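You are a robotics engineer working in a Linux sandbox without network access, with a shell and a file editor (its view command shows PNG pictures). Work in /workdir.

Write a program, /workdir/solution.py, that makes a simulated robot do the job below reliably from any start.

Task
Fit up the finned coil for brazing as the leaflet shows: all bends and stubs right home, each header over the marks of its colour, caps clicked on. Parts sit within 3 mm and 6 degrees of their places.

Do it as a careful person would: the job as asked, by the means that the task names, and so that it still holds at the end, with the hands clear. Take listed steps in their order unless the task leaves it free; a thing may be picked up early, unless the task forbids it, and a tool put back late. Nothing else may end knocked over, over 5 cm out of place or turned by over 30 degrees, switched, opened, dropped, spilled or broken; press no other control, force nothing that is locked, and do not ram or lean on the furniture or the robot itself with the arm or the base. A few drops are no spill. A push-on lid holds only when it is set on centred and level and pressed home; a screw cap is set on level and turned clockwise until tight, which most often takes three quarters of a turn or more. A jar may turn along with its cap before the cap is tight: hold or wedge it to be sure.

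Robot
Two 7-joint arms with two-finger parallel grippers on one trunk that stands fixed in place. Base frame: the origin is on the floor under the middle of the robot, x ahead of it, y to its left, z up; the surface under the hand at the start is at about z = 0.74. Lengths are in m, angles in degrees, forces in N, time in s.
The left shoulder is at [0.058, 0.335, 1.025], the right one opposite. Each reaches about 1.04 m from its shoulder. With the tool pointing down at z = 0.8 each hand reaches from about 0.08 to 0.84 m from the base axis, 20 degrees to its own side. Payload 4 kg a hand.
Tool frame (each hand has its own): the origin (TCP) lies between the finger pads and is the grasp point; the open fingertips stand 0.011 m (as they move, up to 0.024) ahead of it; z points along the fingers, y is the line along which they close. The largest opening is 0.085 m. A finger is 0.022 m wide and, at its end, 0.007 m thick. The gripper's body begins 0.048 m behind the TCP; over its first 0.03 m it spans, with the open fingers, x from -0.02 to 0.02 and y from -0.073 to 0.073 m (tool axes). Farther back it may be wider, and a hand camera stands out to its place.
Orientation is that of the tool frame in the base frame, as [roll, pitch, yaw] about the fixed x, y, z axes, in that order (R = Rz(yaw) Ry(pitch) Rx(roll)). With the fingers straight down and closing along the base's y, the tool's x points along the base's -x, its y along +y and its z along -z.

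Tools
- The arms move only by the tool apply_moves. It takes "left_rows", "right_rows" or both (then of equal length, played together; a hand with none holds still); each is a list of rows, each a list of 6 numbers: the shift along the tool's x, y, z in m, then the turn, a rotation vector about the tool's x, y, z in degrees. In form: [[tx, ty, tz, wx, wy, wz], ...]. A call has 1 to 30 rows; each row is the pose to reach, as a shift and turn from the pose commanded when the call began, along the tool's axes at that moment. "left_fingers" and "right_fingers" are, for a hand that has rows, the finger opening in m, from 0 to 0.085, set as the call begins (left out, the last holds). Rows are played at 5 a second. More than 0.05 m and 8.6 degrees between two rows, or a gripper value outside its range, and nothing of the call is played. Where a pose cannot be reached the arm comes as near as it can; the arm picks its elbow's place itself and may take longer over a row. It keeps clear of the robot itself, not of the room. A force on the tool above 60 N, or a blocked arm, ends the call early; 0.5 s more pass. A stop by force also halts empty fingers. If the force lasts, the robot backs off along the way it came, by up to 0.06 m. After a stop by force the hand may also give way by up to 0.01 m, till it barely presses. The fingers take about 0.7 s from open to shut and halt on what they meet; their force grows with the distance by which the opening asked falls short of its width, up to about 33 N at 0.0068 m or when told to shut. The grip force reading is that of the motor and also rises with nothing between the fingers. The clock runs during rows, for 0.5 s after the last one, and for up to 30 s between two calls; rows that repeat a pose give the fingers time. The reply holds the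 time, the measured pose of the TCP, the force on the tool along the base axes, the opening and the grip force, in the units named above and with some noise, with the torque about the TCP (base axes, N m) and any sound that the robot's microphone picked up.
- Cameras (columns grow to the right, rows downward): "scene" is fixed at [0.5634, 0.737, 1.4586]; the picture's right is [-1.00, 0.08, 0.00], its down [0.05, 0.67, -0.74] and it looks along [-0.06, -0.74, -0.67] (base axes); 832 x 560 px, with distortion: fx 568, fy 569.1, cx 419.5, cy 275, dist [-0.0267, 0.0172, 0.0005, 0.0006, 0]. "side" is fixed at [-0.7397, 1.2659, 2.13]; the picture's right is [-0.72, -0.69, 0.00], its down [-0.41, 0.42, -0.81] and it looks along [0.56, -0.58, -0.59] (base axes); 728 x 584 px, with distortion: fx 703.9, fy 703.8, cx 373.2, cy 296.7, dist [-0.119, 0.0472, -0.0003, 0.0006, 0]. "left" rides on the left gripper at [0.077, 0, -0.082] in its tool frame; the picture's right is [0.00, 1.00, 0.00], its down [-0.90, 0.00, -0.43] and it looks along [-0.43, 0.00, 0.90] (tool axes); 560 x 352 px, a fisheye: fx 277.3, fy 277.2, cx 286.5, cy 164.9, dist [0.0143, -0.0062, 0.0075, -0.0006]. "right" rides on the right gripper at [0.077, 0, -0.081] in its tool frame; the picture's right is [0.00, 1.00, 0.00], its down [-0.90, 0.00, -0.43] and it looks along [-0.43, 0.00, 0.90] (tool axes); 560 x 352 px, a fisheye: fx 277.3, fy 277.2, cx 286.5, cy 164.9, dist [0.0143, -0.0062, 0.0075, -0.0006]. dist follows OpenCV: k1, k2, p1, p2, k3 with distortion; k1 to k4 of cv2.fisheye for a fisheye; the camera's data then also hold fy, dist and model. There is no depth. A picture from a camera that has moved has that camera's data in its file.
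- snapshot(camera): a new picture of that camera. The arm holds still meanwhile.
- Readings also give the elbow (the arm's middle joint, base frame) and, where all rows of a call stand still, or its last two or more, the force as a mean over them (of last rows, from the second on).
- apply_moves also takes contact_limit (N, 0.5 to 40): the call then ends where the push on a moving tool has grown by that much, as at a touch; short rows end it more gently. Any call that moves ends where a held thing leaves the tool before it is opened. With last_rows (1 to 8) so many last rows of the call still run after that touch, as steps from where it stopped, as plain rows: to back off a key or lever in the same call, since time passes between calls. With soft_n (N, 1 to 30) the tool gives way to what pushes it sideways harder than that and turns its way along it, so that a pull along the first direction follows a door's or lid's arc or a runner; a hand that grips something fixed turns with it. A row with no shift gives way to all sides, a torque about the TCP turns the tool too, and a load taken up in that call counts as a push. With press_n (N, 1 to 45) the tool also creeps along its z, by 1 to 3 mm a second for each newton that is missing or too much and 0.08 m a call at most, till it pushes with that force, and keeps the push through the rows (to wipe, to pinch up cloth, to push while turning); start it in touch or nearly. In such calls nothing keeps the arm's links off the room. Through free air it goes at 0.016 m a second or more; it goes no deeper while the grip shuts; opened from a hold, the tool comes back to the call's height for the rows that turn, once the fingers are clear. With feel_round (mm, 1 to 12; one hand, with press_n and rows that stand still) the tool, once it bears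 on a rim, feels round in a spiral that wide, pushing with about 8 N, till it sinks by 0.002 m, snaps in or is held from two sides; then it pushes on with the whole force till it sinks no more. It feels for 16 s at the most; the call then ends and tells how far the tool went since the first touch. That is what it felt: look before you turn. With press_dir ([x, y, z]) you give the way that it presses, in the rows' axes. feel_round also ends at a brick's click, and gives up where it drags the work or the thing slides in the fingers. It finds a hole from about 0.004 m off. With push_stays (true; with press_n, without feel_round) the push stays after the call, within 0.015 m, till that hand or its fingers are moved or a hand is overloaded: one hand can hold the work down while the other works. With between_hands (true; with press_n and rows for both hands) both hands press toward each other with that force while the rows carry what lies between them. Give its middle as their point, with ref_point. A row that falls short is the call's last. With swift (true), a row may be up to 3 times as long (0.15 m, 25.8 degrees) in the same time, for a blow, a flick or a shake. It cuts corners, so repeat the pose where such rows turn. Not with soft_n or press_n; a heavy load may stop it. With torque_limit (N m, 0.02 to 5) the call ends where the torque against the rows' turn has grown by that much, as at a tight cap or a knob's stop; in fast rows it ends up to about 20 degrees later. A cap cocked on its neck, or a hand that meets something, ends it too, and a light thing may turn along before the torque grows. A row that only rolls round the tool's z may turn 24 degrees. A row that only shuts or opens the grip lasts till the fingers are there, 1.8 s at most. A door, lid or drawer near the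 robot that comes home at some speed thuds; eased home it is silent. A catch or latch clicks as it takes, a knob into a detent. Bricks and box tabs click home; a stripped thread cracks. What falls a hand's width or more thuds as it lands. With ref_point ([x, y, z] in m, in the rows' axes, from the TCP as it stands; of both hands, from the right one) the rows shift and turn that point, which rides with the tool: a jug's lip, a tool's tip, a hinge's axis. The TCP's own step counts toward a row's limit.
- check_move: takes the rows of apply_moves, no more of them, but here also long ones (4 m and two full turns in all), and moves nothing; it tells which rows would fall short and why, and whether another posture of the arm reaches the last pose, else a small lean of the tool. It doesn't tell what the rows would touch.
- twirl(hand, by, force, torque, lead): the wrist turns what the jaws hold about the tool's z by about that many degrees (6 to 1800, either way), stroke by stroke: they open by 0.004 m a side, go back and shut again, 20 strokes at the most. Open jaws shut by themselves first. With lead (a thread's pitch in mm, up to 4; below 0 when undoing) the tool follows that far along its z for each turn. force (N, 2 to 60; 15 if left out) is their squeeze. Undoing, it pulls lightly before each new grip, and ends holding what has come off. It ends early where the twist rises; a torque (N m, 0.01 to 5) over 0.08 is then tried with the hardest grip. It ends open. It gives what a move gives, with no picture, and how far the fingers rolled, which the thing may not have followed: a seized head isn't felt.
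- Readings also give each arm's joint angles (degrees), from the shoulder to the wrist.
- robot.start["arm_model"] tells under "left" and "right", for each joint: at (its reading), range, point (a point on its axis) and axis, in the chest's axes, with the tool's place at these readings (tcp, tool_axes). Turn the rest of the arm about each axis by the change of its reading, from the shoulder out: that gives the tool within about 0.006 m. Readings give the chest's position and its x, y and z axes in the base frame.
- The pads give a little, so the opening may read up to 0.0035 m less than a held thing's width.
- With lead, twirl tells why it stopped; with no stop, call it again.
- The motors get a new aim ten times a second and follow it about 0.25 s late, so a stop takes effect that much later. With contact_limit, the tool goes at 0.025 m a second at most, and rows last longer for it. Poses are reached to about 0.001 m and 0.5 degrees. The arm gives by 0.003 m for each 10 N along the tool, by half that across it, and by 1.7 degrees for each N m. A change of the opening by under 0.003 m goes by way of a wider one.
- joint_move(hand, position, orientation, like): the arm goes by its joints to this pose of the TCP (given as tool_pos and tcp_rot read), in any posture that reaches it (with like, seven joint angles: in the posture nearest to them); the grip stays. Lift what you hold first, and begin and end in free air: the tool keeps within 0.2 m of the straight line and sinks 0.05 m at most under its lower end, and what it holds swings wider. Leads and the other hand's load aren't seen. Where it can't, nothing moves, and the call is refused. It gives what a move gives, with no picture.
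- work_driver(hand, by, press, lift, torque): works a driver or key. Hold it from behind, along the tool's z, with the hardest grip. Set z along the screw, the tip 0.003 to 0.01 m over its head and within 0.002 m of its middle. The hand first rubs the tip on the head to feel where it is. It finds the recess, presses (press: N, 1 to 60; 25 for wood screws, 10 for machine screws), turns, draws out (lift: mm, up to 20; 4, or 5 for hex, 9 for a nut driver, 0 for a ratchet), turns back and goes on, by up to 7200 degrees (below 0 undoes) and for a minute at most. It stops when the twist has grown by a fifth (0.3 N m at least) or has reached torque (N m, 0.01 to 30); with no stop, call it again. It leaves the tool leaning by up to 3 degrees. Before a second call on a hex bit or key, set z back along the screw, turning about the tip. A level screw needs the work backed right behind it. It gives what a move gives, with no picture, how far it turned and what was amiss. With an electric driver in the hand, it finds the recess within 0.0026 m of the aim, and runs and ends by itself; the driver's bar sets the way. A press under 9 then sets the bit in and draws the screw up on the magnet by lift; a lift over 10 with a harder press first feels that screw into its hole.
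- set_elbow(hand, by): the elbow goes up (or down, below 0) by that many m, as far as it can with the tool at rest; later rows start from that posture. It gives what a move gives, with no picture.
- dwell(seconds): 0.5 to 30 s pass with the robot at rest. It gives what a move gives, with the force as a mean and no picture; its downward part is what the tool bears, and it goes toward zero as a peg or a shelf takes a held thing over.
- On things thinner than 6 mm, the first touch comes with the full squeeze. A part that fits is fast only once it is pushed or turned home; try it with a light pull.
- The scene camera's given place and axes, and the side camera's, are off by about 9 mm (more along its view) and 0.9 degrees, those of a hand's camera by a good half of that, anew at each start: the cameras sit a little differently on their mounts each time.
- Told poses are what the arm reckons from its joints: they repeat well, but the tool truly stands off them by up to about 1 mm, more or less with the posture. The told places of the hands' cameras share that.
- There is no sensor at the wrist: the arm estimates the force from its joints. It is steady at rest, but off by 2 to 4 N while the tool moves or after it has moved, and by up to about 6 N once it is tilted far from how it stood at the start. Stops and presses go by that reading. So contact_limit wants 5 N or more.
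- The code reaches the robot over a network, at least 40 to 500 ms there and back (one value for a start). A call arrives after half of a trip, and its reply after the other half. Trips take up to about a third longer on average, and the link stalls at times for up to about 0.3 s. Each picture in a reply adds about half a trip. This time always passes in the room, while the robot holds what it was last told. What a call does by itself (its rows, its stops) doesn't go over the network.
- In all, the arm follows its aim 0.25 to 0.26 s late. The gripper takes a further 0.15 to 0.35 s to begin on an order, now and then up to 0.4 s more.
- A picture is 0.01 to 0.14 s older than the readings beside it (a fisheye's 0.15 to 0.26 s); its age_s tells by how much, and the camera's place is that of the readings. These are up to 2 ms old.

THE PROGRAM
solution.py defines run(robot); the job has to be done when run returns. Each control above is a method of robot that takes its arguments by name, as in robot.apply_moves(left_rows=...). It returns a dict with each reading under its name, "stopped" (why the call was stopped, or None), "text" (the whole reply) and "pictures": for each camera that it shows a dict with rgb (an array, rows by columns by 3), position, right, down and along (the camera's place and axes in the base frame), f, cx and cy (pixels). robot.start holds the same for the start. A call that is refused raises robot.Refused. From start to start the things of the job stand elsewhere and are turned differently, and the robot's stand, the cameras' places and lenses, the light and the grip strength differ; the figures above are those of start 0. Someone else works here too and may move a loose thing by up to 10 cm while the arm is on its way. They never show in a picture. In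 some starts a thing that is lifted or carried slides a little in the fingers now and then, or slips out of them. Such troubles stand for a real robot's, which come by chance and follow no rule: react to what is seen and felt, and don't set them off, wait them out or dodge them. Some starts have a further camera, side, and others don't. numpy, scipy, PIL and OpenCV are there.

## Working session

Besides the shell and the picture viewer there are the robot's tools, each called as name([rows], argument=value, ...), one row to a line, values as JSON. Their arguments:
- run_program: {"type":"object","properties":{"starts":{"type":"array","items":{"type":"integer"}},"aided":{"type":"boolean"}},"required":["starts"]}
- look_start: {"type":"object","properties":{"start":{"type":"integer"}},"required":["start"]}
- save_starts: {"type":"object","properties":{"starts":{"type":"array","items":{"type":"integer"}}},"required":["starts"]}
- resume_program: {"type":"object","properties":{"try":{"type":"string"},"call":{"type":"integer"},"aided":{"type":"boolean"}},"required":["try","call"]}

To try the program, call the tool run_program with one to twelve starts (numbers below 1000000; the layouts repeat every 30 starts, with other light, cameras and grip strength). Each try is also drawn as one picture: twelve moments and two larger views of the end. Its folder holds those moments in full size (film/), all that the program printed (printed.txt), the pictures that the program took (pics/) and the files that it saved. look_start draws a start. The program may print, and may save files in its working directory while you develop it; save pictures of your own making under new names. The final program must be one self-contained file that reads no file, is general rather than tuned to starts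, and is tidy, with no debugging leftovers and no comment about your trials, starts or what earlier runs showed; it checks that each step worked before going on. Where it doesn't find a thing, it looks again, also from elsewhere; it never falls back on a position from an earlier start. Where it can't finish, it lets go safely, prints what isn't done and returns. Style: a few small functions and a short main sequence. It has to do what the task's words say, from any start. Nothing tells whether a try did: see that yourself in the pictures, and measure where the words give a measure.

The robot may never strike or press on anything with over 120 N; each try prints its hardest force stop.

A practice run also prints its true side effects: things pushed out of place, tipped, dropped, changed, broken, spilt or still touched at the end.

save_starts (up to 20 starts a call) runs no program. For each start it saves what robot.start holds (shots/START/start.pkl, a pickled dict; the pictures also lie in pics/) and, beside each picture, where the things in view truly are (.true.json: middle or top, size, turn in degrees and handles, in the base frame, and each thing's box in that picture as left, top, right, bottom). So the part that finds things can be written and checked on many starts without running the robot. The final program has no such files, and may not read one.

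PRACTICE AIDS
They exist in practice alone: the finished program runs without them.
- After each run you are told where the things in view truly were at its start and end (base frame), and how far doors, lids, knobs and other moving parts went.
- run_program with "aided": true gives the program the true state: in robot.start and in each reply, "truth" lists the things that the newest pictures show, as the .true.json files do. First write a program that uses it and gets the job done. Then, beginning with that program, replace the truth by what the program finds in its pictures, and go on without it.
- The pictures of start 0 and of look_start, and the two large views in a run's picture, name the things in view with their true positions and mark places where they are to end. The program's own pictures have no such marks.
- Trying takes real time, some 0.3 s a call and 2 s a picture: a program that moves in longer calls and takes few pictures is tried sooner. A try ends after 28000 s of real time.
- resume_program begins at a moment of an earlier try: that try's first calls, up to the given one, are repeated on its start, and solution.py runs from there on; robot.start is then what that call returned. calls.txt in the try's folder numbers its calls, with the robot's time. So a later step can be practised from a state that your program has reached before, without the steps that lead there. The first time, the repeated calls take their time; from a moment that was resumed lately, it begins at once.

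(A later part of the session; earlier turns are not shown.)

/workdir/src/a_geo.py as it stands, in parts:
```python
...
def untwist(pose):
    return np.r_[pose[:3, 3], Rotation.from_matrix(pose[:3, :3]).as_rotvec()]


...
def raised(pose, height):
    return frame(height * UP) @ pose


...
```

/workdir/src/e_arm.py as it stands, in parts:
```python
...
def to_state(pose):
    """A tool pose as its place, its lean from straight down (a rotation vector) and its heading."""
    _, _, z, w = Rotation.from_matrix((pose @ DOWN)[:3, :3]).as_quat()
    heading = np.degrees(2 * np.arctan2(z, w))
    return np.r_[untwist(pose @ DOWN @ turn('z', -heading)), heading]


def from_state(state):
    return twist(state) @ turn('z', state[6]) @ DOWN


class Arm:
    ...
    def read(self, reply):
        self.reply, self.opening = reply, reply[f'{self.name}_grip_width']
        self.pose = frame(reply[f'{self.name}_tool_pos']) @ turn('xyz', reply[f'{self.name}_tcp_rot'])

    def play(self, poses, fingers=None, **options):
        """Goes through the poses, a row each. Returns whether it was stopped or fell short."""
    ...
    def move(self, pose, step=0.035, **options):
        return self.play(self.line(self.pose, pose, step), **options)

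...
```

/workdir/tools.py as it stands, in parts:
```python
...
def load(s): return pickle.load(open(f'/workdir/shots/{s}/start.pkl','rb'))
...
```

```bash
cd /workdir && cat src/g_job.py src/z_dev.py build.sh off.py
```

```text
# ---------------------------------------------------------------- the job

# Where the right hand looks from (x, y, heading); the left one mirrors it.
SURVEY = ((0.25, -0.08, -60), (0.25, -0.28, -60), (0.45, -0.30, -60), (0.50, -0.05, -20), (0.60, -0.10, -120), (0.45, -0.30, -120),
          (0.65, -0.20, -150), (0.65, -0.30, -195), (0.55, 0.0, -210), (0.60, -0.30, -245), (0.45, -0.30, -270), (0.32, -0.15, -190))
PATIENCE = 3


class Job:
    """What is known of the bench, and the steps that work on it."""

    def __init__(self, robot):
        self.arms = Arm(robot, 'right', -1), Arm(robot, 'left', 1)
        self.ground, self.wall = np.full(Terrain.SHAPE, 1.0, np.float32), -0.45
        self.coil, self.boxes, self.bare = None, [], np.zeros((0, 2))
        self.loose, self.filled, self.troubles = [], [], 0

    def parts(self, but=None):
        return [Part(seat.kind, self.coil @ seat.pose) for seat in self.filled] + [part for part in self.loose if part is not but]

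    def terrain(self, but=None):
        if self.coil is None:
            return Terrain(self.ground)
        return Terrain(self.ground, [carry(self.coil, COIL_TOP)] + [carry(part.pose, part.kind.skin) for part in self.parts(but)])

    def park(self, but=None):
        for arm in self.arms:
            if arm is not but and np.linalg.norm(arm.pose - arm.rest) > 0.05:
                arm.travel(arm.rest, self.terrain(), 0.085)

    def look_from(self, arm, poses):
        """Yields a view from each of the poses that the arm can take."""
        self.park(but=arm)
        terrain = self.terrain()
        for pose in poses:
            pose = raised(pose, max(0, 0.03 - terrain.clearances(pose, gripper_points(0.085))[1]))
            if np.isfinite(arm.strain(pose, 170)) and pose[2, 3] < 1.1:
                arm.travel(pose, terrain, 0.085)
                yield arm.look()

    def look_round(self, spot, height):
        """Views of a spot from all sides."""
        arm = self.arms[int(spot[1] > 0)]
        poses = [from_state([*spot, height, 0, 0, 0, heading * arm.side]) @ frame((0.03, 0, 0)) @ turn('y', -10)
                 for heading in (0, 72, 144, 216, 288)]
        return list(self.look_from(arm, poses))

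    def survey(self, spot=None):
        """Looks over the whole bench, and closely at the spot, and finds everything anew."""
        views = []
        for arm in self.arms:
            places = (SURVEY + np.random.uniform(-1, 1, (len(SURVEY), 3)) * (0.02, 0.02, 10) * min(self.troubles, 2))
            views += self.look_from(arm, [from_state([x, y, 1.05, 0, 0, 0, heading]) for x, y, heading in places * (1, -arm.side, -arm.side)])
        if spot is not None:
            views += self.look_round(spot, 0.97)
        self.find_work(views)
        views = [view.past(self.boxes) for view in views]
        self.filled = [seat for seat in self.filled if self.is_home(views, seat)]
        self.loose = []
        wanted = collections.Counter(seat.kind for seat in SEATS if seat not in self.filled)
        for area, floors in ((AREA, BENCH_FLOORS), (self.coil[:2, 3] + ((-0.2,), (0.2,)), COIL_FLOORS)):
            if wanted.total():
                self.loose += find_parts([view.past(parts=self.parts()) for view in views], wanted, area, floors)
        self.map_ground([view.past(parts=self.parts()) for view in views])

    def find_work(self, views):
        coil = find_coil(views)
        if coil is None:
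            raise Trouble('the coil is not in sight')
        if self.coil is None:
            calibrate(views, coil)
        self.coil = fit(close_to(views, coil[:2, 3], 0.3), assembly(*self.filled), coil, FLAT, (8, 6, 4, 3, 3))[0]
        self.boxes = [(self.coil, *COIL_BOX)]
        leaflet = find_leaflet([view.past(self.boxes) for view in views])
        if leaflet is None:
            raise Trouble('the leaflet is not in sight')
        self.boxes.append((leaflet, *LEAFLET_BOX))

    def map_ground(self, views):
        """Maps the trays, the leaflet, the wall that may stand beyond the outermost part, and bare spots of the bench."""
        trays, leaflet = list(find_trays(views)), carry(self.boxes[1][0], LEAFLET_ROOM)
        self.wall = min([self.wall] + [part.spot[1] - 0.075 for part in self.loose])
        wall = fill((0, -0.9, 1.3), (1.2, self.wall, 1.3), 0.0015)
        self.ground = Terrain(np.full(Terrain.SHAPE, BENCH, np.float32), [*trays, leaflet, wall]).heights
        known = np.vstack([*trays, carry(self.coil, COIL_TOP), leaflet[leaflet[:, 2] < TRAY]])[:, :2]
        spots = fill(*AREA, 0.01)
        self.bare = spots[Delaunay(known[ConvexHull(known).vertices]).find_simplex(spots) >= 0]

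    def stops(self, part):
        """Poses in which the part could rest on the three roomiest spots of the bench."""
        kind, spots = part.kind, []
        room = ndimage.distance_transform_edt(self.terrain(but=part).heights < BENCH + 0.001)[Terrain.cells(self.bare)] * Terrain.CELL
        while len(spots) < 3 and room.max() > np.linalg.norm((kind.skin - kind.heart)[:, :2], axis=1).max():
            spots.append(self.bare[room.argmax()])
            room[np.linalg.norm(self.bare - spots[-1], axis=1) < 0.12] = 0
        return [frame((*spot, 0)) @ kind.resting(lean, yaw, BENCH) for spot in spots for lean in kind.leans for yaw in range(0, 360, 45)]

    def is_home(self, views, seat):
        pose, others = self.coil @ seat.pose, assembly(*[other for other in self.filled if other is not seat])
        views = [view.among(others, self.coil) for view in close_to(views, pose[:2, 3], 0.3)]
        found, share = fit(views, seat.kind, pose, LEVEL, (5, 3, 3))
        return share > 0.35 and seat.kind.gap(pose, found) < 0.005

    def inspect(self, part):
        """Finds a loose part anew from close by."""
        height = carry(part.pose, part.kind.heart)[0, 2]
        views = [view.past(self.boxes, self.parts(but=part)) for view in self.look_round(part.spot, height + 0.11)]
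        floors = COIL_FLOORS if height > PLATE else BENCH_FLOORS
        found = list(find_parts(views, collections.Counter([part.kind]), part.spot + ((-0.08,), (0.08,)), floors))
        if not found:
            raise Trouble(f'a {part.kind.name} is not where it was', part.spot)
        part.pose = found[0].pose

    def choose(self, seat):
        """The next move that brings a part towards the seat."""
        goal, parts = self.coil @ seat.pose, [part for part in self.loose if part.kind is seat.kind]
        if not parts:
            raise Trouble(f'no loose {seat.kind.name} is in sight')
        part = min(parts, key=lambda part: plan(self.arms, part, goal, self.terrain(but=part)).cost)
        if part.pose[2, 2] < 0.9999 or part.kind.colour != COPPER:
            self.inspect(part)
        terrain, whim = self.terrain(but=part), min(self.troubles, 4)
        move = plan(self.arms, part, goal, terrain, whim=whim)
        if move.cost > 24:
            move = plan(self.arms, part, goal, terrain, self.stops(part), whim)
        if np.isinf(move.cost):
            raise Trouble(f'no grip leads the {part.kind.name} to its place', part.spot)
        return move

    def pick(self, move):
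        """Takes the part up. Returns its pose in the tool's frame."""
        arm, part = move.arm, move.part
        self.park(but=arm)
        closing = (move.start @ move.grasp)[:3, 1]
        back = unit(UP - closing[2] * closing)
        arm.travel(frame(HOVER * back) @ move.start @ move.grasp, self.terrain(), move.width + GAP)
        pose, share = fit([arm.look().past(self.boxes, self.parts(but=part))], part.kind, move.start, NEAR, (8, 5, 3, 3))
        if share < 0.45 or part.kind.gap(pose, move.start) > 0.006:
            raise Trouble(f'a {part.kind.name} is not where it was', part.spot)
        arm.settle(frame(0.035 * back) @ pose @ move.grasp)
        arm.move(pose @ move.grasp, 0.005, contact_limit=8)
        arm.grip(0)
        if abs(arm.opening - move.width) > 0.0035:
            raise Trouble(f'the fingers missed the {part.kind.name}', part.spot)
        self.loose.remove(part)
        arm.load = Part(part.kind, np.linalg.inv(arm.pose) @ pose)
        arm.load.pose[1, 3] = np.linalg.inv(move.grasp)[1, 3]

    def present(self, move):
        """Carries the part over its goal and sees how it sits in the fingers. Returns the view."""
        arm, load = move.arm, move.arm.load
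        arm.travel(raised(move.goal @ np.linalg.inv(load.pose), HOVER), self.terrain())
        if abs(arm.opening - move.width) > 0.0035:
            raise Trouble(f'the {load.kind.name} slipped out', move.goal[:2, 3])
        view = arm.look()
        fit([view.in_hand()], load.kind, load.pose, IN_HAND, (3, 3))
        return view.past(parts=[Part(load.kind, arm.pose @ load.pose)])

    def set_down(self, move):
        self.present(move)
        arm, load = move.arm, move.arm.load
        arm.move(raised(move.goal @ np.linalg.inv(load.pose), -0.004), 0.005, contact_limit=6)
        self.loose.append(Part(load.kind, arm.pose @ load.pose))
        arm.release(HOVER)

    def insert(self, move, seat):
        arm, load, name = move.arm, move.arm.load, seat.kind.name
        coil, share = fit([self.present(move)], assembly(*self.filled), self.coil, STEADY, (8, 5, 3, 3))
        home = coil @ np.linalg.inv(self.coil) @ move.goal @ np.linalg.inv(load.pose)
        if share < 0.3:
            raise Trouble('the coil is not where it was')
        arm.settle(raised(home, SOCKET_DEPTH + 0.008))
        arm.move(raised(home, -0.002), 0.003, contact_limit=10)
        if arm.pose[2, 3] > home[2, 3] + 0.006:
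            arm.press(12, feel_round=6)
        if arm.pose[2, 3] > home[2, 3] + 0.006:
            raise Trouble(f'the {name} does not go in', home[:2, 3])
        arm.press(20)
        arm.release(HOVER)
        self.filled.append(seat)
        if not self.is_home([arm.look()], seat):
            raise Trouble(f'the {name} does not look home', home[:2, 3])

    def fill(self, seat):
        for _ in range(4):
            move = self.choose(seat)
            self.pick(move)
            if move.direct:
                return self.insert(move, seat)
            self.set_down(move)
        raise Trouble(f'the {seat.kind.name} does not come to rest as it should')

    def let_go(self):
        """Sets down whatever a hand still holds, on a free spot."""
        for arm in self.arms:
            if arm.load and arm.opening > 0.005:
                terrain, stops = self.terrain(), np.array(self.stops(arm.load))[:, None] @ arm.load.kind.twins
                tools = stops.reshape(-1, 4, 4) @ np.linalg.inv(arm.load.pose)
                tool = tools[(tool_costs([arm], tools, arm.opening, terrain)[0] + 5 * tools[:, 2, 2] - 5 * abs(stops[..., 2, 2].ravel())).argmin()]
                arm.travel(raised(tool, 0.04), terrain)
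                arm.move(raised(tool, -0.02), 0.004, contact_limit=6)
                self.loose.append(Part(arm.load.kind, arm.pose @ arm.load.pose))
            if arm.load or arm.opening < 0.03:
                arm.release(HOVER)


def run(robot):
    job, spot = Job(robot), None
    while job.troubles < PATIENCE:
        try:
            job.let_go()
            job.survey(spot)
            seats, spot = [seat for seat in SEATS if seat not in job.filled], None
            if not seats:
                break
            for seat in seats:
                job.fill(seat)
        except Trouble as trouble:
            print('Looking again:', trouble)
            spot, job.troubles = trouble.spot, job.troubles + 1
    job.let_go()
    job.park()
    missing = collections.Counter(seat.kind.name for seat in SEATS if seat not in job.filled)
    print(f'Not fitted: {dict(missing)}' if missing else 'All parts are home.')


# ---- dev logging
import pickle as _pk, time as _time, traceback as _tb
_LOG=[]; _EV=[]; _T0=_time.time(); _OUT=open('dev.txt','w')
def _p(*a): print(*a,file=_OUT,flush=True)
def _tag():
    return '/'.join(f.name for f in _tb.extract_stack() if f.name in ('survey','inspect','look_round','pick','present','insert','set_down','let_go','is_home','fill'))
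_look=Arm.look
def _mylook(self):
    v=_look(self); v.n=len(_LOG); p=dict(v.lens); p['rgb']=cv2.imencode('.png',p['rgb'])[1]
    _LOG.append((_tag(),self.name,self.pose.copy(),self.opening,p,self.mount,self.gain)); return v
Arm.look=_mylook
_fit=fit
def fit(views,shape,pose,spread,*a,**k):
    P,sh=_fit(views,shape,pose,spread,*a,**k); t=_tag(); who=_tb.extract_stack()[-2].name
    if who in ('pick','present','insert','is_home','find_work'):
        d=np.r_[(P-pose)[:3,3]*1e3,np.degrees(untwist(P@np.linalg.inv(pose))[3:])]
        n=getattr(shape,'name','coil'); _EV.append((who,n,[v.n for v in views],pose,P,sh))
        _p(f'   {who} {n} v{views[0].n if len(views)==1 else "*"} share {sh:.2f} d',np.round(d,1),f'gap {shape.gap(pose,P)*1e3:.1f}' if n!='coil' else '')
    return P,sh
_read=Arm.read
def _myread(self,r):
    _read(self,r); who=[f.name for f in _tb.extract_stack()]
    if r.get('stopped') or r.get('heard') or 'press' in who or ('insert' in who and 'move' in who and 'settle' not in who) or 'grip' in who:
        _p('     ',r['time_s'],'/'.join(w for w in who if w in('pick','insert','set_down','let_go','press','grip','release','settle','travel')),np.round(self.pose[:3,3],4),'F',r[self.name+'_ft_force'],'w',self.opening,(r.get('stopped') or '')[8:75],r.get('heard') or '')
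    _ELB.append(r[self.name+'_elbow'][1]); _CALLS.append((r['time_s'],self.name,self.pose,r[self.name+'_joint angles'],r[self.name+'_elbow'],self.opening,_tag(),who[-2],r.get('truth')))
    if 'short' in r['text'] or 'reach' in r['text']: _p('  TEXT',r['time_s'],_tag(),r[self.name+'_joint angles'],r['text'].split('time_s')[0][:400])
_ELB=[]; _CALLS=[]; _TRUTH={}
Arm.read=_myread
_choose=Job.choose
def _mychoose(self,seat):
    m=_choose(self,seat); st=to_state(m.start@m.grasp); en=to_state(m.goal@m.grasp)
    _p(f'seat {SEATS.index(seat)} {seat.kind.name} {m.arm.name} cost {m.cost:.1f} direct {m.direct} from',np.round(m.start[:3,3],4),f'lean {np.degrees(np.arccos(np.clip(m.start[2,2],-1,1))):.0f} tool lean {np.degrees(np.linalg.norm(st[3:6])):.0f}/{np.degrees(np.linalg.norm(en[3:6])):.0f} home z {(m.goal@m.grasp)[2,3]:.4f} real {_time.time()-_T0:.0f}')
    return m
Job.choose=_mychoose
_survey=Job.survey
def _mysurvey(self,spot=None):
    n=len(_LOG); _survey(self,spot)
    _EV.append(('survey',list(range(n,len(_LOG))),self.coil,self.boxes,[(p.kind.name,p.pose) for p in self.loose],[SEATS.index(s) for s in self.filled]))
    _p(f'SURVEY v{n}-{len(_LOG)-1} filled {len(self.filled)} loose {len(self.loose)} real {_time.time()-_T0:.0f}',[(p.kind.name,np.round(p.pose[:3,3],3).tolist(),round(np.degrees(np.arccos(np.clip(p.pose[2,2],-1,1))))) for p in self.loose if p.pose[2,2]<.999 or len(self.loose)<4])
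Job.survey=_mysurvey
_inspect=Job.inspect
def _myinspect(self,part):
    n=len(_LOG); P=part.pose; _inspect(self,part); _EV.append(('inspect',part.kind.name,list(range(n,len(_LOG))),P,part.pose,0))
    _p(f'   inspect {part.kind.name} v{n}-{len(_LOG)-1} lean',*[round(np.degrees(np.arccos(np.clip(q[2,2],-1,1)))) for q in (P,part.pose)],f'gap {part.kind.gap(P,part.pose)*1e3:.1f}')
Job.inspect=_myinspect
_play=Arm.play
def _myplay(self,poses,*a,**k):
    out=_play(self,poses,*a,**k)
    if out and not self.reply['stopped']: _p('  SHORT',self.reply['time_s'],_tag(),self.name,self.reply[self.name+'_joint angles'],'at',np.round(to_state(self.pose),2),'goal',np.round(to_state(poses[-1]),2),self.reply['text'][:300])
    return out
Arm.play=_myplay
_ti=Trouble.__init__
def _myti(self,m,spot=None): _ti(self,m,spot); _p('TROUBLE',m,spot,'after v',len(_LOG)-1)
Trouble.__init__=_myti
_run=run
def run(robot):
    _snap=robot.snapshot
    def snap(**k):
        r=_snap(**k); _TRUTH[len(_LOG)]=r.get('truth'); return r
    robot.snapshot=snap
    try: _run(robot)
    finally:
        _pk.dump((_LOG,_EV,_CALLS,_TRUTH),open('log.pkl','wb')); print(f'views {len(_LOG)} real {_time.time()-_T0:.0f} elbow {min(_ELB):.2f}')
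#!/bin/bash
cat "$@" > /workdir/solution.py
import pickle,glob,sys,time,os
import numpy as np
from tools import truth,save
exec(''.join(open(f).read() for f in sorted(glob.glob('/workdir/src/[a-y]_*.py'))))
np.set_printoptions(precision=3,suppress=True,linewidth=220)
def survey(s):
    L=pickle.load(open(f'/workdir/sv/{s}.pkl','rb')); M={h:(np.zeros(6),np.ones(3)) for h in ('right','left')}
    return [View(p,T,w,*M[h]) for h,T,w,p in L],M
STARTS=sorted(int(os.path.basename(f)[:-4]) for f in glob.glob('/workdir/sv/*.pkl'))
def yaw(T): return np.degrees(np.arctan2(T[1,0],T[0,0]))
def calibrated(s):
    V,M=survey(s); f=f'/workdir/tmp/cal{s}.pkl'
    if not os.path.exists(f):
        T=find_coil(V); calibrate(V,T); T=fit(close_to(V,T[:2,3],.4),SOCKETS,T,FLAT)[0]; Lf=find_leaflet([v.past([(T,*COIL_BOX)]) for v in V]); pickle.dump((T,Lf,M),open(f,'wb'))
        return V,T,Lf
    T,Lf,M0=pickle.load(open(f,'rb'))
    for h in M: M[h][0][:]=M0[h][0]; M[h][1][:]=M0[h][1]
    for v in V: v.develop()
    return V,T,Lf
def tilt(T): return np.degrees(np.arccos(np.clip(T[2,2],-1,1)))
def drawbox(im,v,T,lo,hi,col=(0,255,0),k=1):
    c=lattice(*zip(lo,hi))
    for a,b in itertools.combinations(c,2):
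        if (a!=b).sum()==1:
            P=carry(T,np.linspace(a,b,20)); uv=v.pixels(P)
            cv2.polylines(im,[(uv*k).round().astype(np.int32)],False,col,1)
def drawshape(im,v,kind,T,col=(0,255,0),k=1,o=(0,0),screens=()):
    P=outline(v,kind,T,2)[0]
    if len(P):
        for q in (v.pixels(P)-o+.5)*k-.5: cv2.circle(im,tuple(q.round().astype(int)),0,col,-1)
def true_parts(s):
    out=[]
    for t in truth(s)[1:]:
        k=[k for k in KINDS if t['name'].startswith(k.name)]
        if k and t['tilt']==0:
            k=k[0]; out.append((k,frame(t['centre'])@turn('z',t['yaw'])@frame((0,0,-(0.031 if k is STUB else 0.027)))))
    return out
KN={k.name:k for k in KINDS}
def found(s): return [Part(KN[n],P) for n,P in pickle.load(open(f'/workdir/tmp/parts{s}.pkl','rb'))]
def crop(v,kind,P,size=200,what='rgb',draw=True,span=None):
    uv=v.pixels(carry(P,kind.skin)); c=(uv.max(0)+uv.min(0))/2; k=min(8,0.85*size/np.ptp(uv,axis=0).max()) if span is None else span
    o=c-size/2/k
    src=np.clip(v.lens['rgb']*1.3,0,255).astype(np.uint8) if what=='rgb' else (np.clip(np.dstack([v.colours[...,0]+v.colours[...,1],v.colours[...,0]*.8,v.colours[...,2]]),0,1)*255).astype(np.uint8)
    im=cv2.warpAffine(src,np.array([[k,0,k*(.5-o[0])-.5],[0,k,k*(.5-o[1])-.5]]),(size,size),flags=cv2.INTER_CUBIC)
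    if draw:
        X,n,off,w=outline(v,kind,P,3)
        for q,ww,of in zip((v.pixels(X)-o+.5)*k-.5,w,off): cv2.circle(im,tuple(q.round().astype(int)),0,(0,255,0) if ww>.5 and abs(of)<1.2 else (255,0,255),-1)
    return im
def bestviews(V,kind,P,n):
    c=carry(P,kind.heart)[0]
    V=[v for v in V if v.sees(carry(P,kind.skin[::20]))[0].mean()>.8]
    return sorted(V,key=lambda v:np.linalg.norm(v.camera[:3,3]-c))[:n]
def sheet(rows,name='a'):
    w=max(len(r) for r in rows); save(name,np.vstack([np.hstack(r+[r[0]*0]*(w-len(r))) for r in rows if r]))
def runlog(name):
    L,E=pickle.load(open(f'/workdir/runs/{name}/log.pkl','rb'))[:2]; V=[]
    class Lazy:
        def __len__(s): return len(L)
        def __getitem__(s,i):
            if isinstance(i,list): return [s[j] for j in i]
            tag,h,T,w,p,m,g=L[i]; p=dict(p); p['rgb']=cv2.imdecode(p['rgb'],1); v=View(p,T,w,m,g); v.tag=tag; v.name=h; return v
    return Lazy(),E
```

```bash
cd /workdir && ls runs; for s in 0 3 4 8 10 13; do echo "== $s"; grep -E "SHORT|TROUBLE" runs/013_start$s/dev.txt | cut -c1-420; done; cat runs/013_start0/printed.txt | tail -20
```

```text
003_start0
004_start0
005_start0
006_start0
007_start0
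008_start0
009_start18
010_start0
010_start29
011_start1
011_start10
011_start11
011_start12
011_start2
011_start3
011_start4
011_start5
011_start6
011_start7
011_start8
011_start9
012_start0
012_start4
013_start0
013_start10
013_start13
013_start3
013_start4
013_start8
== 0
TROUBLE the short bend does not look home [ 0.6546086  -0.07537939] after v 50
  SHORT 522.7 fill/insert/present left [175.5, -63.4, 90.3, 67.2, 63.0, 95.0, -37.0] at [ 5.60e-01  4.00e-02  9.70e-01 -9.00e-02 -0.00e+00  0.00e+00  1.52e+02] goal [ 6.100e-01 -1.200e-01  9.400e-01 -2.600e-01 -1.000e-02  0.000e+00
TROUBLE the left arm was held up [0.563  0.0389] after v 78
  SHORT 525.7 let_go left [175.6, -50.5, 95.9, 94.2, 60.2, 79.6, -75.9] at [ 4.5000e-01  2.0000e-02  9.6000e-01 -4.0000e-02 -1.7000e-01  0.0000e+00
TROUBLE the left arm was held up [0.4543 0.0174] after v 78
  SHORT 527.7 let_go left [175.3, -52.1, 94.3, 96.4, 62.6, 79.6, -79.7] at [ 4.500e-01  2.000e-02  9.500e-01 -5.000e-02 -1.800e-01 -0.000e+00
TROUBLE the left arm was held up [0.4501 0.0172] after v 78
== 3
  SHORT 348.1 fill/insert left [49.3, 48.5, 34.8, 67.6, -27.4, 70.1, -15.8] at [ 5.6000e-01  0.0000e+00  8.9000e-01 -2.0000e-02 -2.0000e-02  0.0000e+00
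TROUBLE the short bend does not look home [ 0.5914729  -0.07180022] after v 50
TROUBLE the short bend does not look home [ 0.54198078 -0.12253005] after v 82
  SHORT 813.5 fill/insert/present right [175.4, -62.2, 92.5, 66.7, 63.3, 98.1, 51.6] at [ 5.70e-01 -7.00e-02  9.70e-01  1.00e-02 -0.00e+00 -0.00e+00 -6.48e+01] goal [ 4.400e-01  1.500e-01  9.400e-01  1.000e-02 -0.000e+00  0.000e+00
TROUBLE the right arm was held up [ 0.5653 -0.0663] after v 118
  SHORT 815.9 let_go right [175.1, -60.7, 93.0, 70.3, 61.3, 96.0, 42.0] at [ 5.50e-01 -6.00e-02  9.70e-01  2.00e-02 -1.00e-02  0.00e+00 -7.16e+01] goal [ 3.4e-01  6.0e-02  8.4e-01 -0.0e+00 -1.0e-02 -0.0e+00  2.1e+02] time_s: 815.9
TROUBLE the right arm was held up [ 0.5473 -0.0575] after v 118
== 4
  SHORT 736.3 fill/insert/present right [175.4, -59.0, 95.0, 83.8, 64.4, 83.7, -72.9] at [ 5.200e-01 -2.000e-02  9.400e-01  7.000e-02 -1.200e-01  0.000e+00
TROUBLE the right arm was held up [ 0.518  -0.0181] after v 81
  SHORT 738.7 let_go right [175.4, -58.7, 95.1, 83.6, 64.1, 83.8, -73.3] at [ 5.200e-01 -2.000e-02  9.400e-01  7.000e-02 -1.200e-01 -0.000e+00
TROUBLE the right arm was held up [ 0.518  -0.0183] after v 81
  SHORT 741.1 let_go right [175.5, -60.9, 91.9, 84.0, 66.8, 86.3, -75.6] at [ 5.200e-01 -2.000e-02  9.400e-01  7.000e-02 -1.200e-01 -0.000e+00
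TROUBLE the right arm was held up [ 0.5152 -0.017 ] after v 81
  SHORT 743.6 let_go right [175.2, -59.3, 93.6, 84.6, 65.5, 84.3, -75.7] at [ 5.2000e-01 -2.0000e-02  9.4000e-01  7.0000e-02 -1.3000e-01 -0.0000e+00
TROUBLE the right arm was held up [ 0.5152 -0.0172] after v 81
== 8
TROUBLE the red cap does not look home [0.48163856 0.25131563] after v 92
TROUBLE the right arm was held up [ 0.2728 -0.3582] after v 104
TROUBLE the right arm was held up [ 0.2772 -0.3388] after v 116
== 10
TROUBLE the right arm was held up [ 0.3102 -0.1353] after v 31
TROUBLE a long bend is not where it was [0.60940403 0.02960901] after v 66
  SHORT 460.4 survey right [175.2, -57.2, 88.2, 58.6, 61.9, 107.2, -80.6] at [ 5.600e-01 -9.000e-02  1.050e+00  1.000e-02 -0.000e+00  0.000e+00
TROUBLE the right arm was held up [ 0.5626 -0.0886] after v 74
TROUBLE the right arm was held up [ 0.3268 -0.3148] after v 74
== 13
  SHORT 11.1 survey right [141.1, -57.4, 50.9, 96.5, 47.7, 117.5, 175.4] at [ 0.38 -0.27  1.1   0.   -0.    0.   75.8 ] goal [  0.25  -0.08   1.05  -0.    -0.     0.   -60.  ] time_s: 11.1
TROUBLE the right arm was held up [ 0.3803 -0.2706] after v -1
  SHORT 13.1 survey right [141.2, -57.4, 50.8, 97.1, 47.7, 117.3, 175.6] at [ 3.80e-01 -2.70e-01  1.10e+00  0.00e+00 -1.00e-02  0.00e+00  7.65e+01] goal [  0.26  -0.08   1.05  -0.    -0.     0.   -54.83] time_s: 13.1
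TROUBLE the right arm was held up [ 0.3788 -0.2698] after v -1
  SHORT 15.1 survey right [141.4, -57.4, 50.7, 97.5, 47.6, 117.1, 175.6] at [ 3.80e-01 -2.70e-01  1.09e+00  0.00e+00 -1.00e-02 -0.00e+00  7.70e+01] goal [  0.26  -0.1    1.05  -0.    -0.     0.   -70.99] time_s: 15.1
TROUBLE the right arm was held up [ 0.3774 -0.268 ] after v -1
  SHORT 17.1  right [141.5, -57.4, 50.6, 97.6, 47.5, 117.2, 175.8] at [ 3.80e-01 -2.70e-01  1.09e+00  0.00e+00 -1.00e-02  0.00e+00  7.75e+01] goal [  0.27  -0.37   1.1   -0.     0.    -0.   240.  ] time_s: 17.1
TROUBLE the right arm was held up [ 0.3766 -0.2676] after v -1
Looking again: the left arm was held up
Looking again: the left arm was held up
views 79 real 461 elbow -0.62
Traceback (most recent call last):
  File "solution.py", line 1067, in run
    try: _run(robot)
         ~~~~^^^^^^^
  File "solution.py", line 1001, in run
    job.let_go()
    ~~~~~~~~~~^^
  File "solution.py", line 980, in let_go
    arm.travel(raised(tool, 0.04), terrain)
    ~~~~~~~~~~^^^^^^^^^^^^^^^^^^^^^^^^^^^^^
  File "solution.py", line 743, in travel
    raise Trouble(f'the {self.name} arm was held up', self.pose[:2, 3])
<run_path>.Trouble: the left arm was held up
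```

```bash
cd /workdir && python3 -c "
import pickle,numpy as np,json
for s in (0,13):
    st=pickle.load(open(f'shots/{s}/start.pkl','rb'))
    print([k for k in st])
    print(json.dumps(st['arm_model'],default=lambda x:np.round(x,4).tolist()))
    print(st['chest position'],st['chest axes'])
for s in range(30):
    st=pickle.load(open(f'shots/{s}/start.pkl','rb'))
    print(s,st['right_joint angles'],st['right_tool_pos'],st['right_tcp_rot'],st['left_joint angles'],st['left_tool_pos'],st['left_tcp_rot'],st['chest position'])
"
```

```text
['stopped', 'text', 'time_s', 'left_tool_pos', 'left_tcp_rot', 'left_ft_force', 'left_wrist_torque', 'left_grip_width', 'left_gripper_force', 'left_joint angles', 'left_elbow', 'right_tool_pos', 'right_tcp_rot', 'right_ft_force', 'right_wrist_torque', 'right_grip_width', 'right_gripper_force', 'right_joint angles', 'right_elbow', 'chest position', 'chest axes', 'pictures', 'arm_model']
{"left": {"at": [-16.96, 23.1, -61.0, 85.17, 20.3, 83.61, 135.73], "range": [[-175.0, 175.0], [-126.0, 126.0], [-175.0, 175.0], [2.0, 145.0], [-175.0, 175.0], [-117.0, 117.0], [-175.0, 175.0]], "point": [[0.06, 0.33, -0.1284], [0.0584, 0.3351, 0.0], [0.1355, 0.3653, 0.1935], [0.2105, 0.3849, 0.3892], [0.3546, 0.2358, 0.368], [0.4298, 0.1621, 0.3561], [0.4298, 0.1622, 0.1887]], "axis": [[0.0, 0.0, -1.0], [-0.2917, 0.9565, 0.0], [0.3753, 0.1145, 0.9198], [0.6281, 0.6983, -0.3432], [0.7108, -0.6944, -0.1121], [0.699, 0.7152, 0.0017], [0.0006, 0.0018, -1.0]], "slides": [false, false, false, false, false, false, false], "tcp": [0.4299, 0.1625, 0.0466], "tool_axes": [[-1.0, 0.0012, -0.0006], [0.0012, 1.0, 0.0018], [0.0006, 0.0018, -1.0]]}, "right": {"at": [-32.83, 21.1, -72.82, 88.88, 20.08, 84.93, 139.19], "range": [[-175.0, 175.0], [-126.0, 126.0], [-175.0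, 175.0], [2.0, 145.0], [-175.0, 175.0], [-117.0, 117.0], [-175.0, 175.0]], "point": [[0.06, -0.33, -0.1284], [0.0571, -0.3345, 0.0], [0.1173, -0.3809, 0.1963], [0.1772, -0.4173, 0.3947], [0.3308, -0.2773, 0.3786], [0.4107, -0.2084, 0.3693], [0.4104, -0.2079, 0.2018]], "axis": [[0.0, 0.0, 1.0], [0.5421, 0.8403, 0.0], [-0.3025, 0.1952, -0.9329], [-0.5888, 0.7314, 0.344], [-0.7553, -0.6494, 0.088], [-0.6518, 0.7584, 0.0021], [0.0011, -0.0019, 1.0]], "slides": [false, false, false, false, false, false, false], "tcp": [0.4103, -0.2077, 0.0598], "tool_axes": [[-1.0, 0.0023, 0.0011], [0.0023, 1.0, 0.0019], [-0.0011, 0.0019, -1.0]]}}
[-0.0, 0.0001, 1.0248] [[1.0, 0.0004, 0.0], [-0.0004, 1.0, 0.0], [0.0, 0.0, 1.0]]
['stopped', 'text', 'time_s', 'left_tool_pos', 'left_tcp_rot', 'left_ft_force', 'left_wrist_torque', 'left_grip_width', 'left_gripper_force', 'left_joint angles', 'left_elbow', 'right_tool_pos', 'right_tcp_rot', 'right_ft_force', 'right_wrist_torque', 'right_grip_width', 'right_gripper_force', 'right_joint angles', 'right_elbow', 'chest position', 'chest axes', 'pictures', 'arm_model']
{"left": {"at": [11.66, 19.95, -25.43, 78.96, 8.46, 82.98, 143.22], "range": [[-175.0, 175.0], [-126.0, 126.0], [-175.0, 175.0], [2.0, 145.0], [-175.0, 175.0], [-117.0, 117.0], [-175.0, 175.0]], "point": [[0.06, 0.33, -0.1284], [0.0611, 0.3353, 0.0], [0.1327, 0.327, 0.1978], [0.1993, 0.3074, 0.3965], [0.3613, 0.1784, 0.3719], [0.4454, 0.1153, 0.3589], [0.4452, 0.1151, 0.1915]], "axis": [[0.0, 0.0, -1.0], [0.2021, 0.9794, 0.0], [0.3341, -0.069, 0.94], [0.5778, 0.8029, -0.1465], [0.7948, -0.5944, -0.1224], [0.5988, 0.8009, -0.0004], [-0.0004, -0.0002, -1.0]], "slides": [false, false, false, false, false, false, false], "tcp": [0.4451, 0.1151, 0.0494], "tool_axes": [[-1.0, 0.0002, 0.0004],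 [0.0002, 1.0, -0.0002], [-0.0004, -0.0002, -1.0]]}, "right": {"at": [119.56, -36.17, 76.81, 87.81, 35.7, 99.42, 141.01], "range": [[-175.0, 175.0], [-126.0, 126.0], [-175.0, 175.0], [2.0, 145.0], [-175.0, 175.0], [-117.0, 117.0], [-175.0, 175.0]], "point": [[0.06, -0.33, -0.1284], [0.0647, -0.3273, 0.0], [0.1315, -0.4322, 0.1698], [0.189, -0.5366, 0.3433], [0.345, -0.4036, 0.3815], [0.4261, -0.3378, 0.399], [0.4264, -0.3376, 0.2315]], "axis": [[0.0, 0.0, 1.0], [-0.8699, -0.4933, 0.0], [-0.2911, 0.5134, -0.8073], [-0.5862, 0.5712, 0.5746], [-0.7667, -0.6204, -0.1654], [-0.6289, 0.7775, -0.0011], [-0.002, -0.0002, 1.0]], "slides": [false, false, false, false, false, false, false], "tcp": [0.4267, -0.3376, 0.0895], "tool_axes": [[-1.0, 0.0003, -0.002], [0.0003, 1.0, 0.0002], [0.002, 0.0002, -1.0]]}}
[-0.0001, 0.0, 1.0247] [[1.0, 0.0004, 0.0], [-0.0004, 1.0, 0.0], [0.0, 0.0, 1.0]]
0 [-32.8, 21.1, -72.8, 88.9, 20.1, 84.9, 139.2] [0.4104, -0.2075, 1.0848] [179.9, -0.1, 179.9] [-17.0, 23.1, -61.0, 85.2, 20.3, 83.6, 135.7] [0.43, 0.1626, 1.0713] [179.9, 0.0, 180.0] [-0.0, 0.0001, 1.0248]
1 [-24.6, 30.8, -64.6, 78.3, 27.6, 87.5, 142.3] [0.4933, -0.2291, 1.0695] [180.0, 0.1, -180.0] [133.3, -37.2, 85.6, 84.4, 37.5, 96.9, 136.5] [0.4625, 0.286, 1.0968] [-179.9, 0.1, -179.8] [0.0001, -0.0001, 1.0249]
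2 [-33.5, 20.3, -73.6, 85.9, 19.5, 88.2, 140.2] [0.4096, -0.2094, 1.1047] [180.0, 0.1, 180.0] [9.0, 18.5, -25.7, 83.3, 8.1, 79.9, 145.0] [0.4403, 0.1323, 1.061] [-180.0, 0.0, -179.9] [0.0001, 0.0001, 1.0248]
3 [-26.1, 32.4, -67.5, 79.9, 29.7, 86.8, 140.4] [0.4926, -0.2301, 1.0601] [-180.0, 0.1, -180.0] [12.8, 20.5, -25.2, 76.9, 8.6, 84.4, 142.6] [0.4471, 0.1083, 1.0811] [-180.0, 0.0, 180.0] [-0.0001, 0.0001, 1.0248]
4 [-46.9, 22.2, -87.9, 88.2, 22.2, 90.8, 139.6] [0.3918, -0.2411, 1.1146] [-180.0, 0.1, 180.0] [5.7, 14.8, -25.7, 78.8, 6.4, 87.9, 149.2] [0.4308, 0.1588, 1.1113] [-180.0, -0.1, 179.9] [-0.0, -0.0001, 1.0249]
5 [-33.0, 20.6, -73.3, 86.8, 19.8, 87.3, 139.8] [0.4097, -0.2078, 1.0984] [180.0, 0.0, -179.9] [6.3, 20.6, -31.7, 83.1, 10.8, 79.4, 141.6] [0.4433, 0.1235, 1.0538] [-180.0, 0.0, 180.0] [0.0002, 0.0, 1.0249]
6 [-8.0, 17.0, -44.3, 79.6, 11.8, 88.0, 144.6] [0.4293, -0.1657, 1.1099] [179.9, 0.1, 180.0] [-4.7, 15.1, -36.1, 86.4, 8.9, 81.5, 148.1] [0.4252, 0.1757, 1.0768] [180.0, 0.0, -179.9] [0.0001, -0.0, 1.0247]
7 [-38.0, 25.9, -85.5, 86.6, 25.9, 91.1, 133.5] [0.4055, -0.2165, 1.1057] [-180.0, 0.0, -180.0] [7.3, 19.0, -30.3, 76.1, 9.5, 87.3, 143.4] [0.4417, 0.1258, 1.1009] [-180.0, 0.1, 179.9] [0.0, 0.0, 1.0248]
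8 [-9.5, 31.5, -47.4, 78.6, 23.0, 79.7, 142.4] [0.513, -0.1788, 1.023] [-180.0, 0.0, 180.0] [-19.7, 21.7, -42.7, 85.7, 14.8, 78.4, 156.0] [0.479, 0.2559, 1.046] [-180.0, 0.0, 180.0] [0.0002, -0.0001, 1.0248]
9 [2.4, 16.6, -32.5, 77.1, 8.9, 88.7, 146.1] [0.4344, -0.15, 1.1142] [180.0, 0.1, -179.9] [-10.4, 18.3, -26.0, 89.7, 8.2, 73.9, 163.3] [0.4736, 0.2663, 1.0293] [180.0, 0.0, -180.0] [-0.0001, 0.0002, 1.0248]
10 [-8.9, 30.5, -45.5, 78.2, 21.5, 80.1, 143.7] [0.5121, -0.1806, 1.0283] [-180.0, 0.0, 180.0] [-6.8, 19.9, -24.8, 87.2, 8.5, 74.9, 161.0] [0.4837, 0.2473, 1.0308] [-180.0, 0.0, -180.0] [0.0001, 0.0001, 1.0246]
11 [-0.3, 18.7, -37.0, 83.5, 11.2, 81.5, 143.2] [0.4364, -0.1454, 1.0702] [-180.0, 0.0, 180.0] [-27.9, 19.0, -66.4, 85.8, 17.5, 86.4, 141.6] [0.4143, 0.1999, 1.0975] [180.0, 0.0, 180.0] [-0.0001, -0.0002, 1.0247]
12 [-11.2, 17.0, -46.1, 86.5, 12.3, 81.7, 144.6] [0.4252, -0.174, 1.0751] [180.0, 0.0, -179.9] [5.5, 15.5, -26.6, 79.8, 6.9, 86.3, 148.2] [0.4329, 0.1546, 1.102] [-180.0, 0.0, -180.0] [0.0, -0.0, 1.0247]
13 [119.6, -36.2, 76.8, 87.8, 35.7, 99.4, 141.0] [0.4266, -0.3374, 1.1142] [180.0, 0.1, 180.0] [11.7, 19.9, -25.4, 79.0, 8.5, 83.0, 143.2] [0.4451, 0.1152, 1.0741] [180.0, 0.0, 180.0] [-0.0001, 0.0, 1.0247]
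14 [2.5, 17.1, -33.1, 76.9, 9.2, 88.7, 145.4] [0.4354, -0.147, 1.1124] [180.0, 0.0, -180.0] [-34.0, 26.5, -66.8, 81.7, 24.3, 87.5, 148.4] [0.4709, 0.2704, 1.0831] [179.9, 0.0, -180.0] [0.0001, 0.0, 1.0248]
15 [-21.5, 18.8, -58.6, 88.5, 16.1, 81.7, 141.9] [0.4199, -0.188, 1.0723] [179.9, 0.1, -180.0] [-9.5, 28.7, -42.8, 80.3, 19.5, 78.4, 146.4] [0.508, 0.1936, 1.0256] [180.0, 0.0, 180.0] [0.0001, 0.0001, 1.0247]
16 [-5.0, 18.5, -42.2, 83.2, 12.4, 83.0, 142.7] [0.4332, -0.154, 1.0788] [-180.0, 0.0, 180.0] [-18.6, 29.3, -53.7, 81.8, 23.6, 80.7, 144.6] [0.4982, 0.2169, 1.0364] [180.0, 0.0, 180.0] [0.0001, 0.0001, 1.0248]
17 [-16.5, 30.5, -52.3, 82.7, 24.2, 78.6, 143.3] [0.5026, -0.2071, 1.0207] [-180.0, 0.0, -180.0] [13.1, 20.7, -24.6, 79.2, 8.5, 82.0, 142.6] [0.4462, 0.1083, 1.0666] [180.0, -0.1, -180.0] [0.0001, -0.0001, 1.0247]
18 [117.2, -35.8, 75.7, 88.3, 35.1, 99.6, 142.1] [0.4203, -0.345, 1.1169] [180.0, 0.1, 180.0] [20.0, 35.6, -20.6, 52.0, 11.9, 94.1, 143.8] [0.5398, 0.0623, 1.0822] [180.0, 0.0, -180.0] [0.0, -0.0, 1.0248]
19 [-6.5, 18.0, -42.6, 85.2, 12.3, 81.5, 143.6] [0.431, -0.1607, 1.0721] [180.0, 0.1, -179.9] [-20.7, 20.8, -40.7, 90.0, 13.9, 74.4, 157.9] [0.4722, 0.2687, 1.0273] [-180.0, 0.0, -179.9] [0.0, -0.0002, 1.0247]
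20 [-33.1, 21.3, -72.8, 89.9, 20.2, 84.0, 139.2] [0.4092, -0.2082, 1.0785] [179.9, -0.2, -180.0] [-19.9, 20.3, -61.8, 79.7, 17.7, 90.4, 139.7] [0.4245, 0.1783, 1.1158] [-180.0, -0.1, -179.9] [0.0, -0.0001, 1.0249]
21 [4.7, 18.4, -32.0, 78.9, 9.7, 85.4, 143.9] [0.4393, -0.1353, 1.0918] [-180.0, 0.0, -179.9] [-12.7, 24.8, -39.5, 84.2, 15.9, 76.8, 151.9] [0.494, 0.2259, 1.0284] [180.0, -0.1, -179.8] [-0.0002, 0.0001, 1.0247]
22 [121.1, -35.9, 82.4, 93.4, 35.5, 91.5, 140.8] [0.4346, -0.327, 1.0723] [179.8, 0.1, -179.9] [21.4, 24.1, -20.0, 71.1, 8.0, 86.2, 139.7] [0.4548, 0.0656, 1.0802] [-180.0, 0.0, 180.0] [-0.0, 0.0001, 1.0248]
23 [-27.0, 30.9, -64.0, 84.3, 27.8, 81.9, 142.4] [0.4881, -0.239, 1.0385] [180.0, 0.1, 180.0] [9.4, 17.5, -25.2, 76.5, 7.3, 87.6, 146.0] [0.4394, 0.135, 1.1052] [-180.0, 0.0, -179.9] [-0.0, 0.0001, 1.0249]
24 [6.8, 32.1, -29.8, 72.0, 15.6, 79.8, 144.6] [0.5286, -0.1247, 1.02] [-180.0, 0.1, -179.9] [-11.1, 18.9, -26.9, 91.2, 8.9, 72.0, 162.7] [0.4736, 0.2665, 1.0179] [180.0, 0.0, -180.0] [-0.0001, -0.0002, 1.0248]
25 [-41.2, 17.9, -76.9, 88.1, 17.5, 87.7, 144.3] [0.3982, -0.2297, 1.1078] [180.0, 0.1, -179.9] [-18.5, 21.3, -61.5, 81.6, 18.7, 87.9, 138.0] [0.4271, 0.1708, 1.0997] [-180.0, 0.0, -180.0] [0.0002, -0.0001, 1.0247]
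26 [-11.5, 30.2, -47.0, 80.7, 22.0, 78.6, 144.0] [0.5082, -0.1924, 1.0212] [180.0, 0.0, 180.0] [-12.0, 24.2, -38.2, 83.7, 15.1, 77.2, 152.8] [0.494, 0.2258, 1.033] [180.0, 0.0, -180.0] [-0.0, 0.0002, 1.0246]
27 [-37.9, 32.6, -75.9, 87.0, 31.7, 85.0, 141.3] [0.47, -0.274, 1.0489] [-180.0, 0.1, -180.0] [-19.1, 22.9, -61.7, 87.9, 20.3, 81.4, 136.0] [0.4271, 0.1704, 1.06] [180.0, 0.0, -179.7] [0.0, 0.0, 1.0249]
28 [-7.4, 17.6, -44.3, 80.4, 12.2, 86.9, 143.8] [0.4306, -0.1622, 1.1018] [180.0, 0.0, 180.0] [-6.3, 18.9, -24.1, 84.1, 7.8, 78.7, 161.8] [0.4834, 0.2486, 1.0531] [180.0, 0.0, -179.9] [0.0, 0.0001, 1.0248]
29 [12.7, 34.5, -26.4, 66.9, 14.8, 81.7, 142.8] [0.5361, -0.0907, 1.0198] [-180.0, 0.0, 180.0] [-36.7, 26.4, -84.9, 86.7, 26.4, 90.7, 132.7] [0.4081, 0.2124, 1.1015] [180.0, 0.1, -180.0] [-0.0, -0.0, 1.0248]
```

```bash
cd /workdir && cat > jt.py <<'EOF'
U,F,H=0.4208,0.3143,0.31
def ik(arm,poses):
    span=poses[...,:3,3]-H*poses[...,:3,2]-arm.shoulder
    stretch=np.linalg.norm(span,axis=-1)
    swing=np.arctan2(span[...,1],span[...,0]); elbow=np.arccos(np.clip((stretch**2-U*U-F*F)/(2*U*F),-1,1))
    lift=np.arccos(span[...,2]/stretch)-np.arctan2(F*np.sin(elbow),U+F*np.cos(elbow))
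    M=Rotation.from_euler('ZY',np.stack([swing,lift+elbow],-1)).inv().as_matrix()@poses[...,:3,:3]
    s=arm.side
    return np.degrees(np.stack([-s*swing,lift,0*lift,elbow,s*np.arctan2(M[...,1,2],M[...,0,2]),np.arccos(M[...,2,2]),s*np.arctan2(-M[...,2,1],M[...,2,0])],-1))
import time
def run(robot):
    np.set_printoptions(precision=2,suppress=True,linewidth=200)
    arms=Arm(robot,'right',-1),Arm(robot,'left',1)
    def jm(arm,pose,show=False):
        like=ik(arm,pose); t=time.time(); t0=arm.reply['time_s']
        try: r=robot.joint_move(hand=arm.name,position=pose[:3,3].tolist(),orientation=Rotation.from_matrix(pose[:3,:3]).as_euler('xyz',degrees=True).tolist(),like=like.tolist())
        except robot.Refused as e:
            print(arm.name,'REFUSED',np.round(to_state(pose),2),like,e); return
        arm.read(r); d=untwist(np.linalg.inv(pose)@arm.pose)
        print(arm.name,f"t {r['time_s']-t0:.1f} real {time.time()-t:.1f}",'like',np.round(like),'off',np.round(r[arm.name+'_joint angles']-like,1),'err',np.round(d[:3]*1e3,1),np.round(np.degrees(d[3:]),1),'elb',r[arm.name+'_elbow'][1],r['stopped'])
        if show: print(r['text'][:200],'...',r['text'][-300:])
    for arm in arms:
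        s=arm.side
        print(arm.reply[arm.name+'_joint angles'])
        arm.move(raised(arm.pose,1.12-arm.pose[2,3]))
        for i,st in enumerate([(.40,.3,1.12,0,0,0,60),(.27,.37,1.1,0,0,0,120),(.25,.08,1.05,0,0,0,60),(.25,.28,1.05,0,0,0,60),(.45,.3,1.05,0,0,0,270),(.45,.3,1.05,0,0,0,30),(.5,.2,1.05,0,.5,0,180),(.5,.2,1.05,.6,0,0,180),(.5,.2,1.05,-.6,0,0,180),(.5,.2,1.0,0,-.7,0,180),(.5,0.05,.95,0,0,0,180),(.5,0.06,.95,0,0,0,180),(.27,.37,1.1,0,0,0,120)]):
            st=np.array(st)*(1,s,1,s,1,s,s)
            jm(arm,from_state(st),i==0)
            if i in(4,5):
                arm.play([arm.pose]*10); print('   after still rows',arm.reply[arm.name+'_joint angles'])
                arm.move(raised(arm.pose,-.05),.005); print('   after 5cm rows',arm.reply[arm.name+'_joint angles'],arm.reply[arm.name+'_elbow'])
        r=robot.check_move(**{arm.name+'_rows':[[0,0,-.02,0,0,0],[1,0,0,0,0,0]]}); print({k:v for k,v in r.items() if k!='pictures'})
EOF
./build.sh src/[a-e]_*.py jt.py
```

```text
(no output)
```

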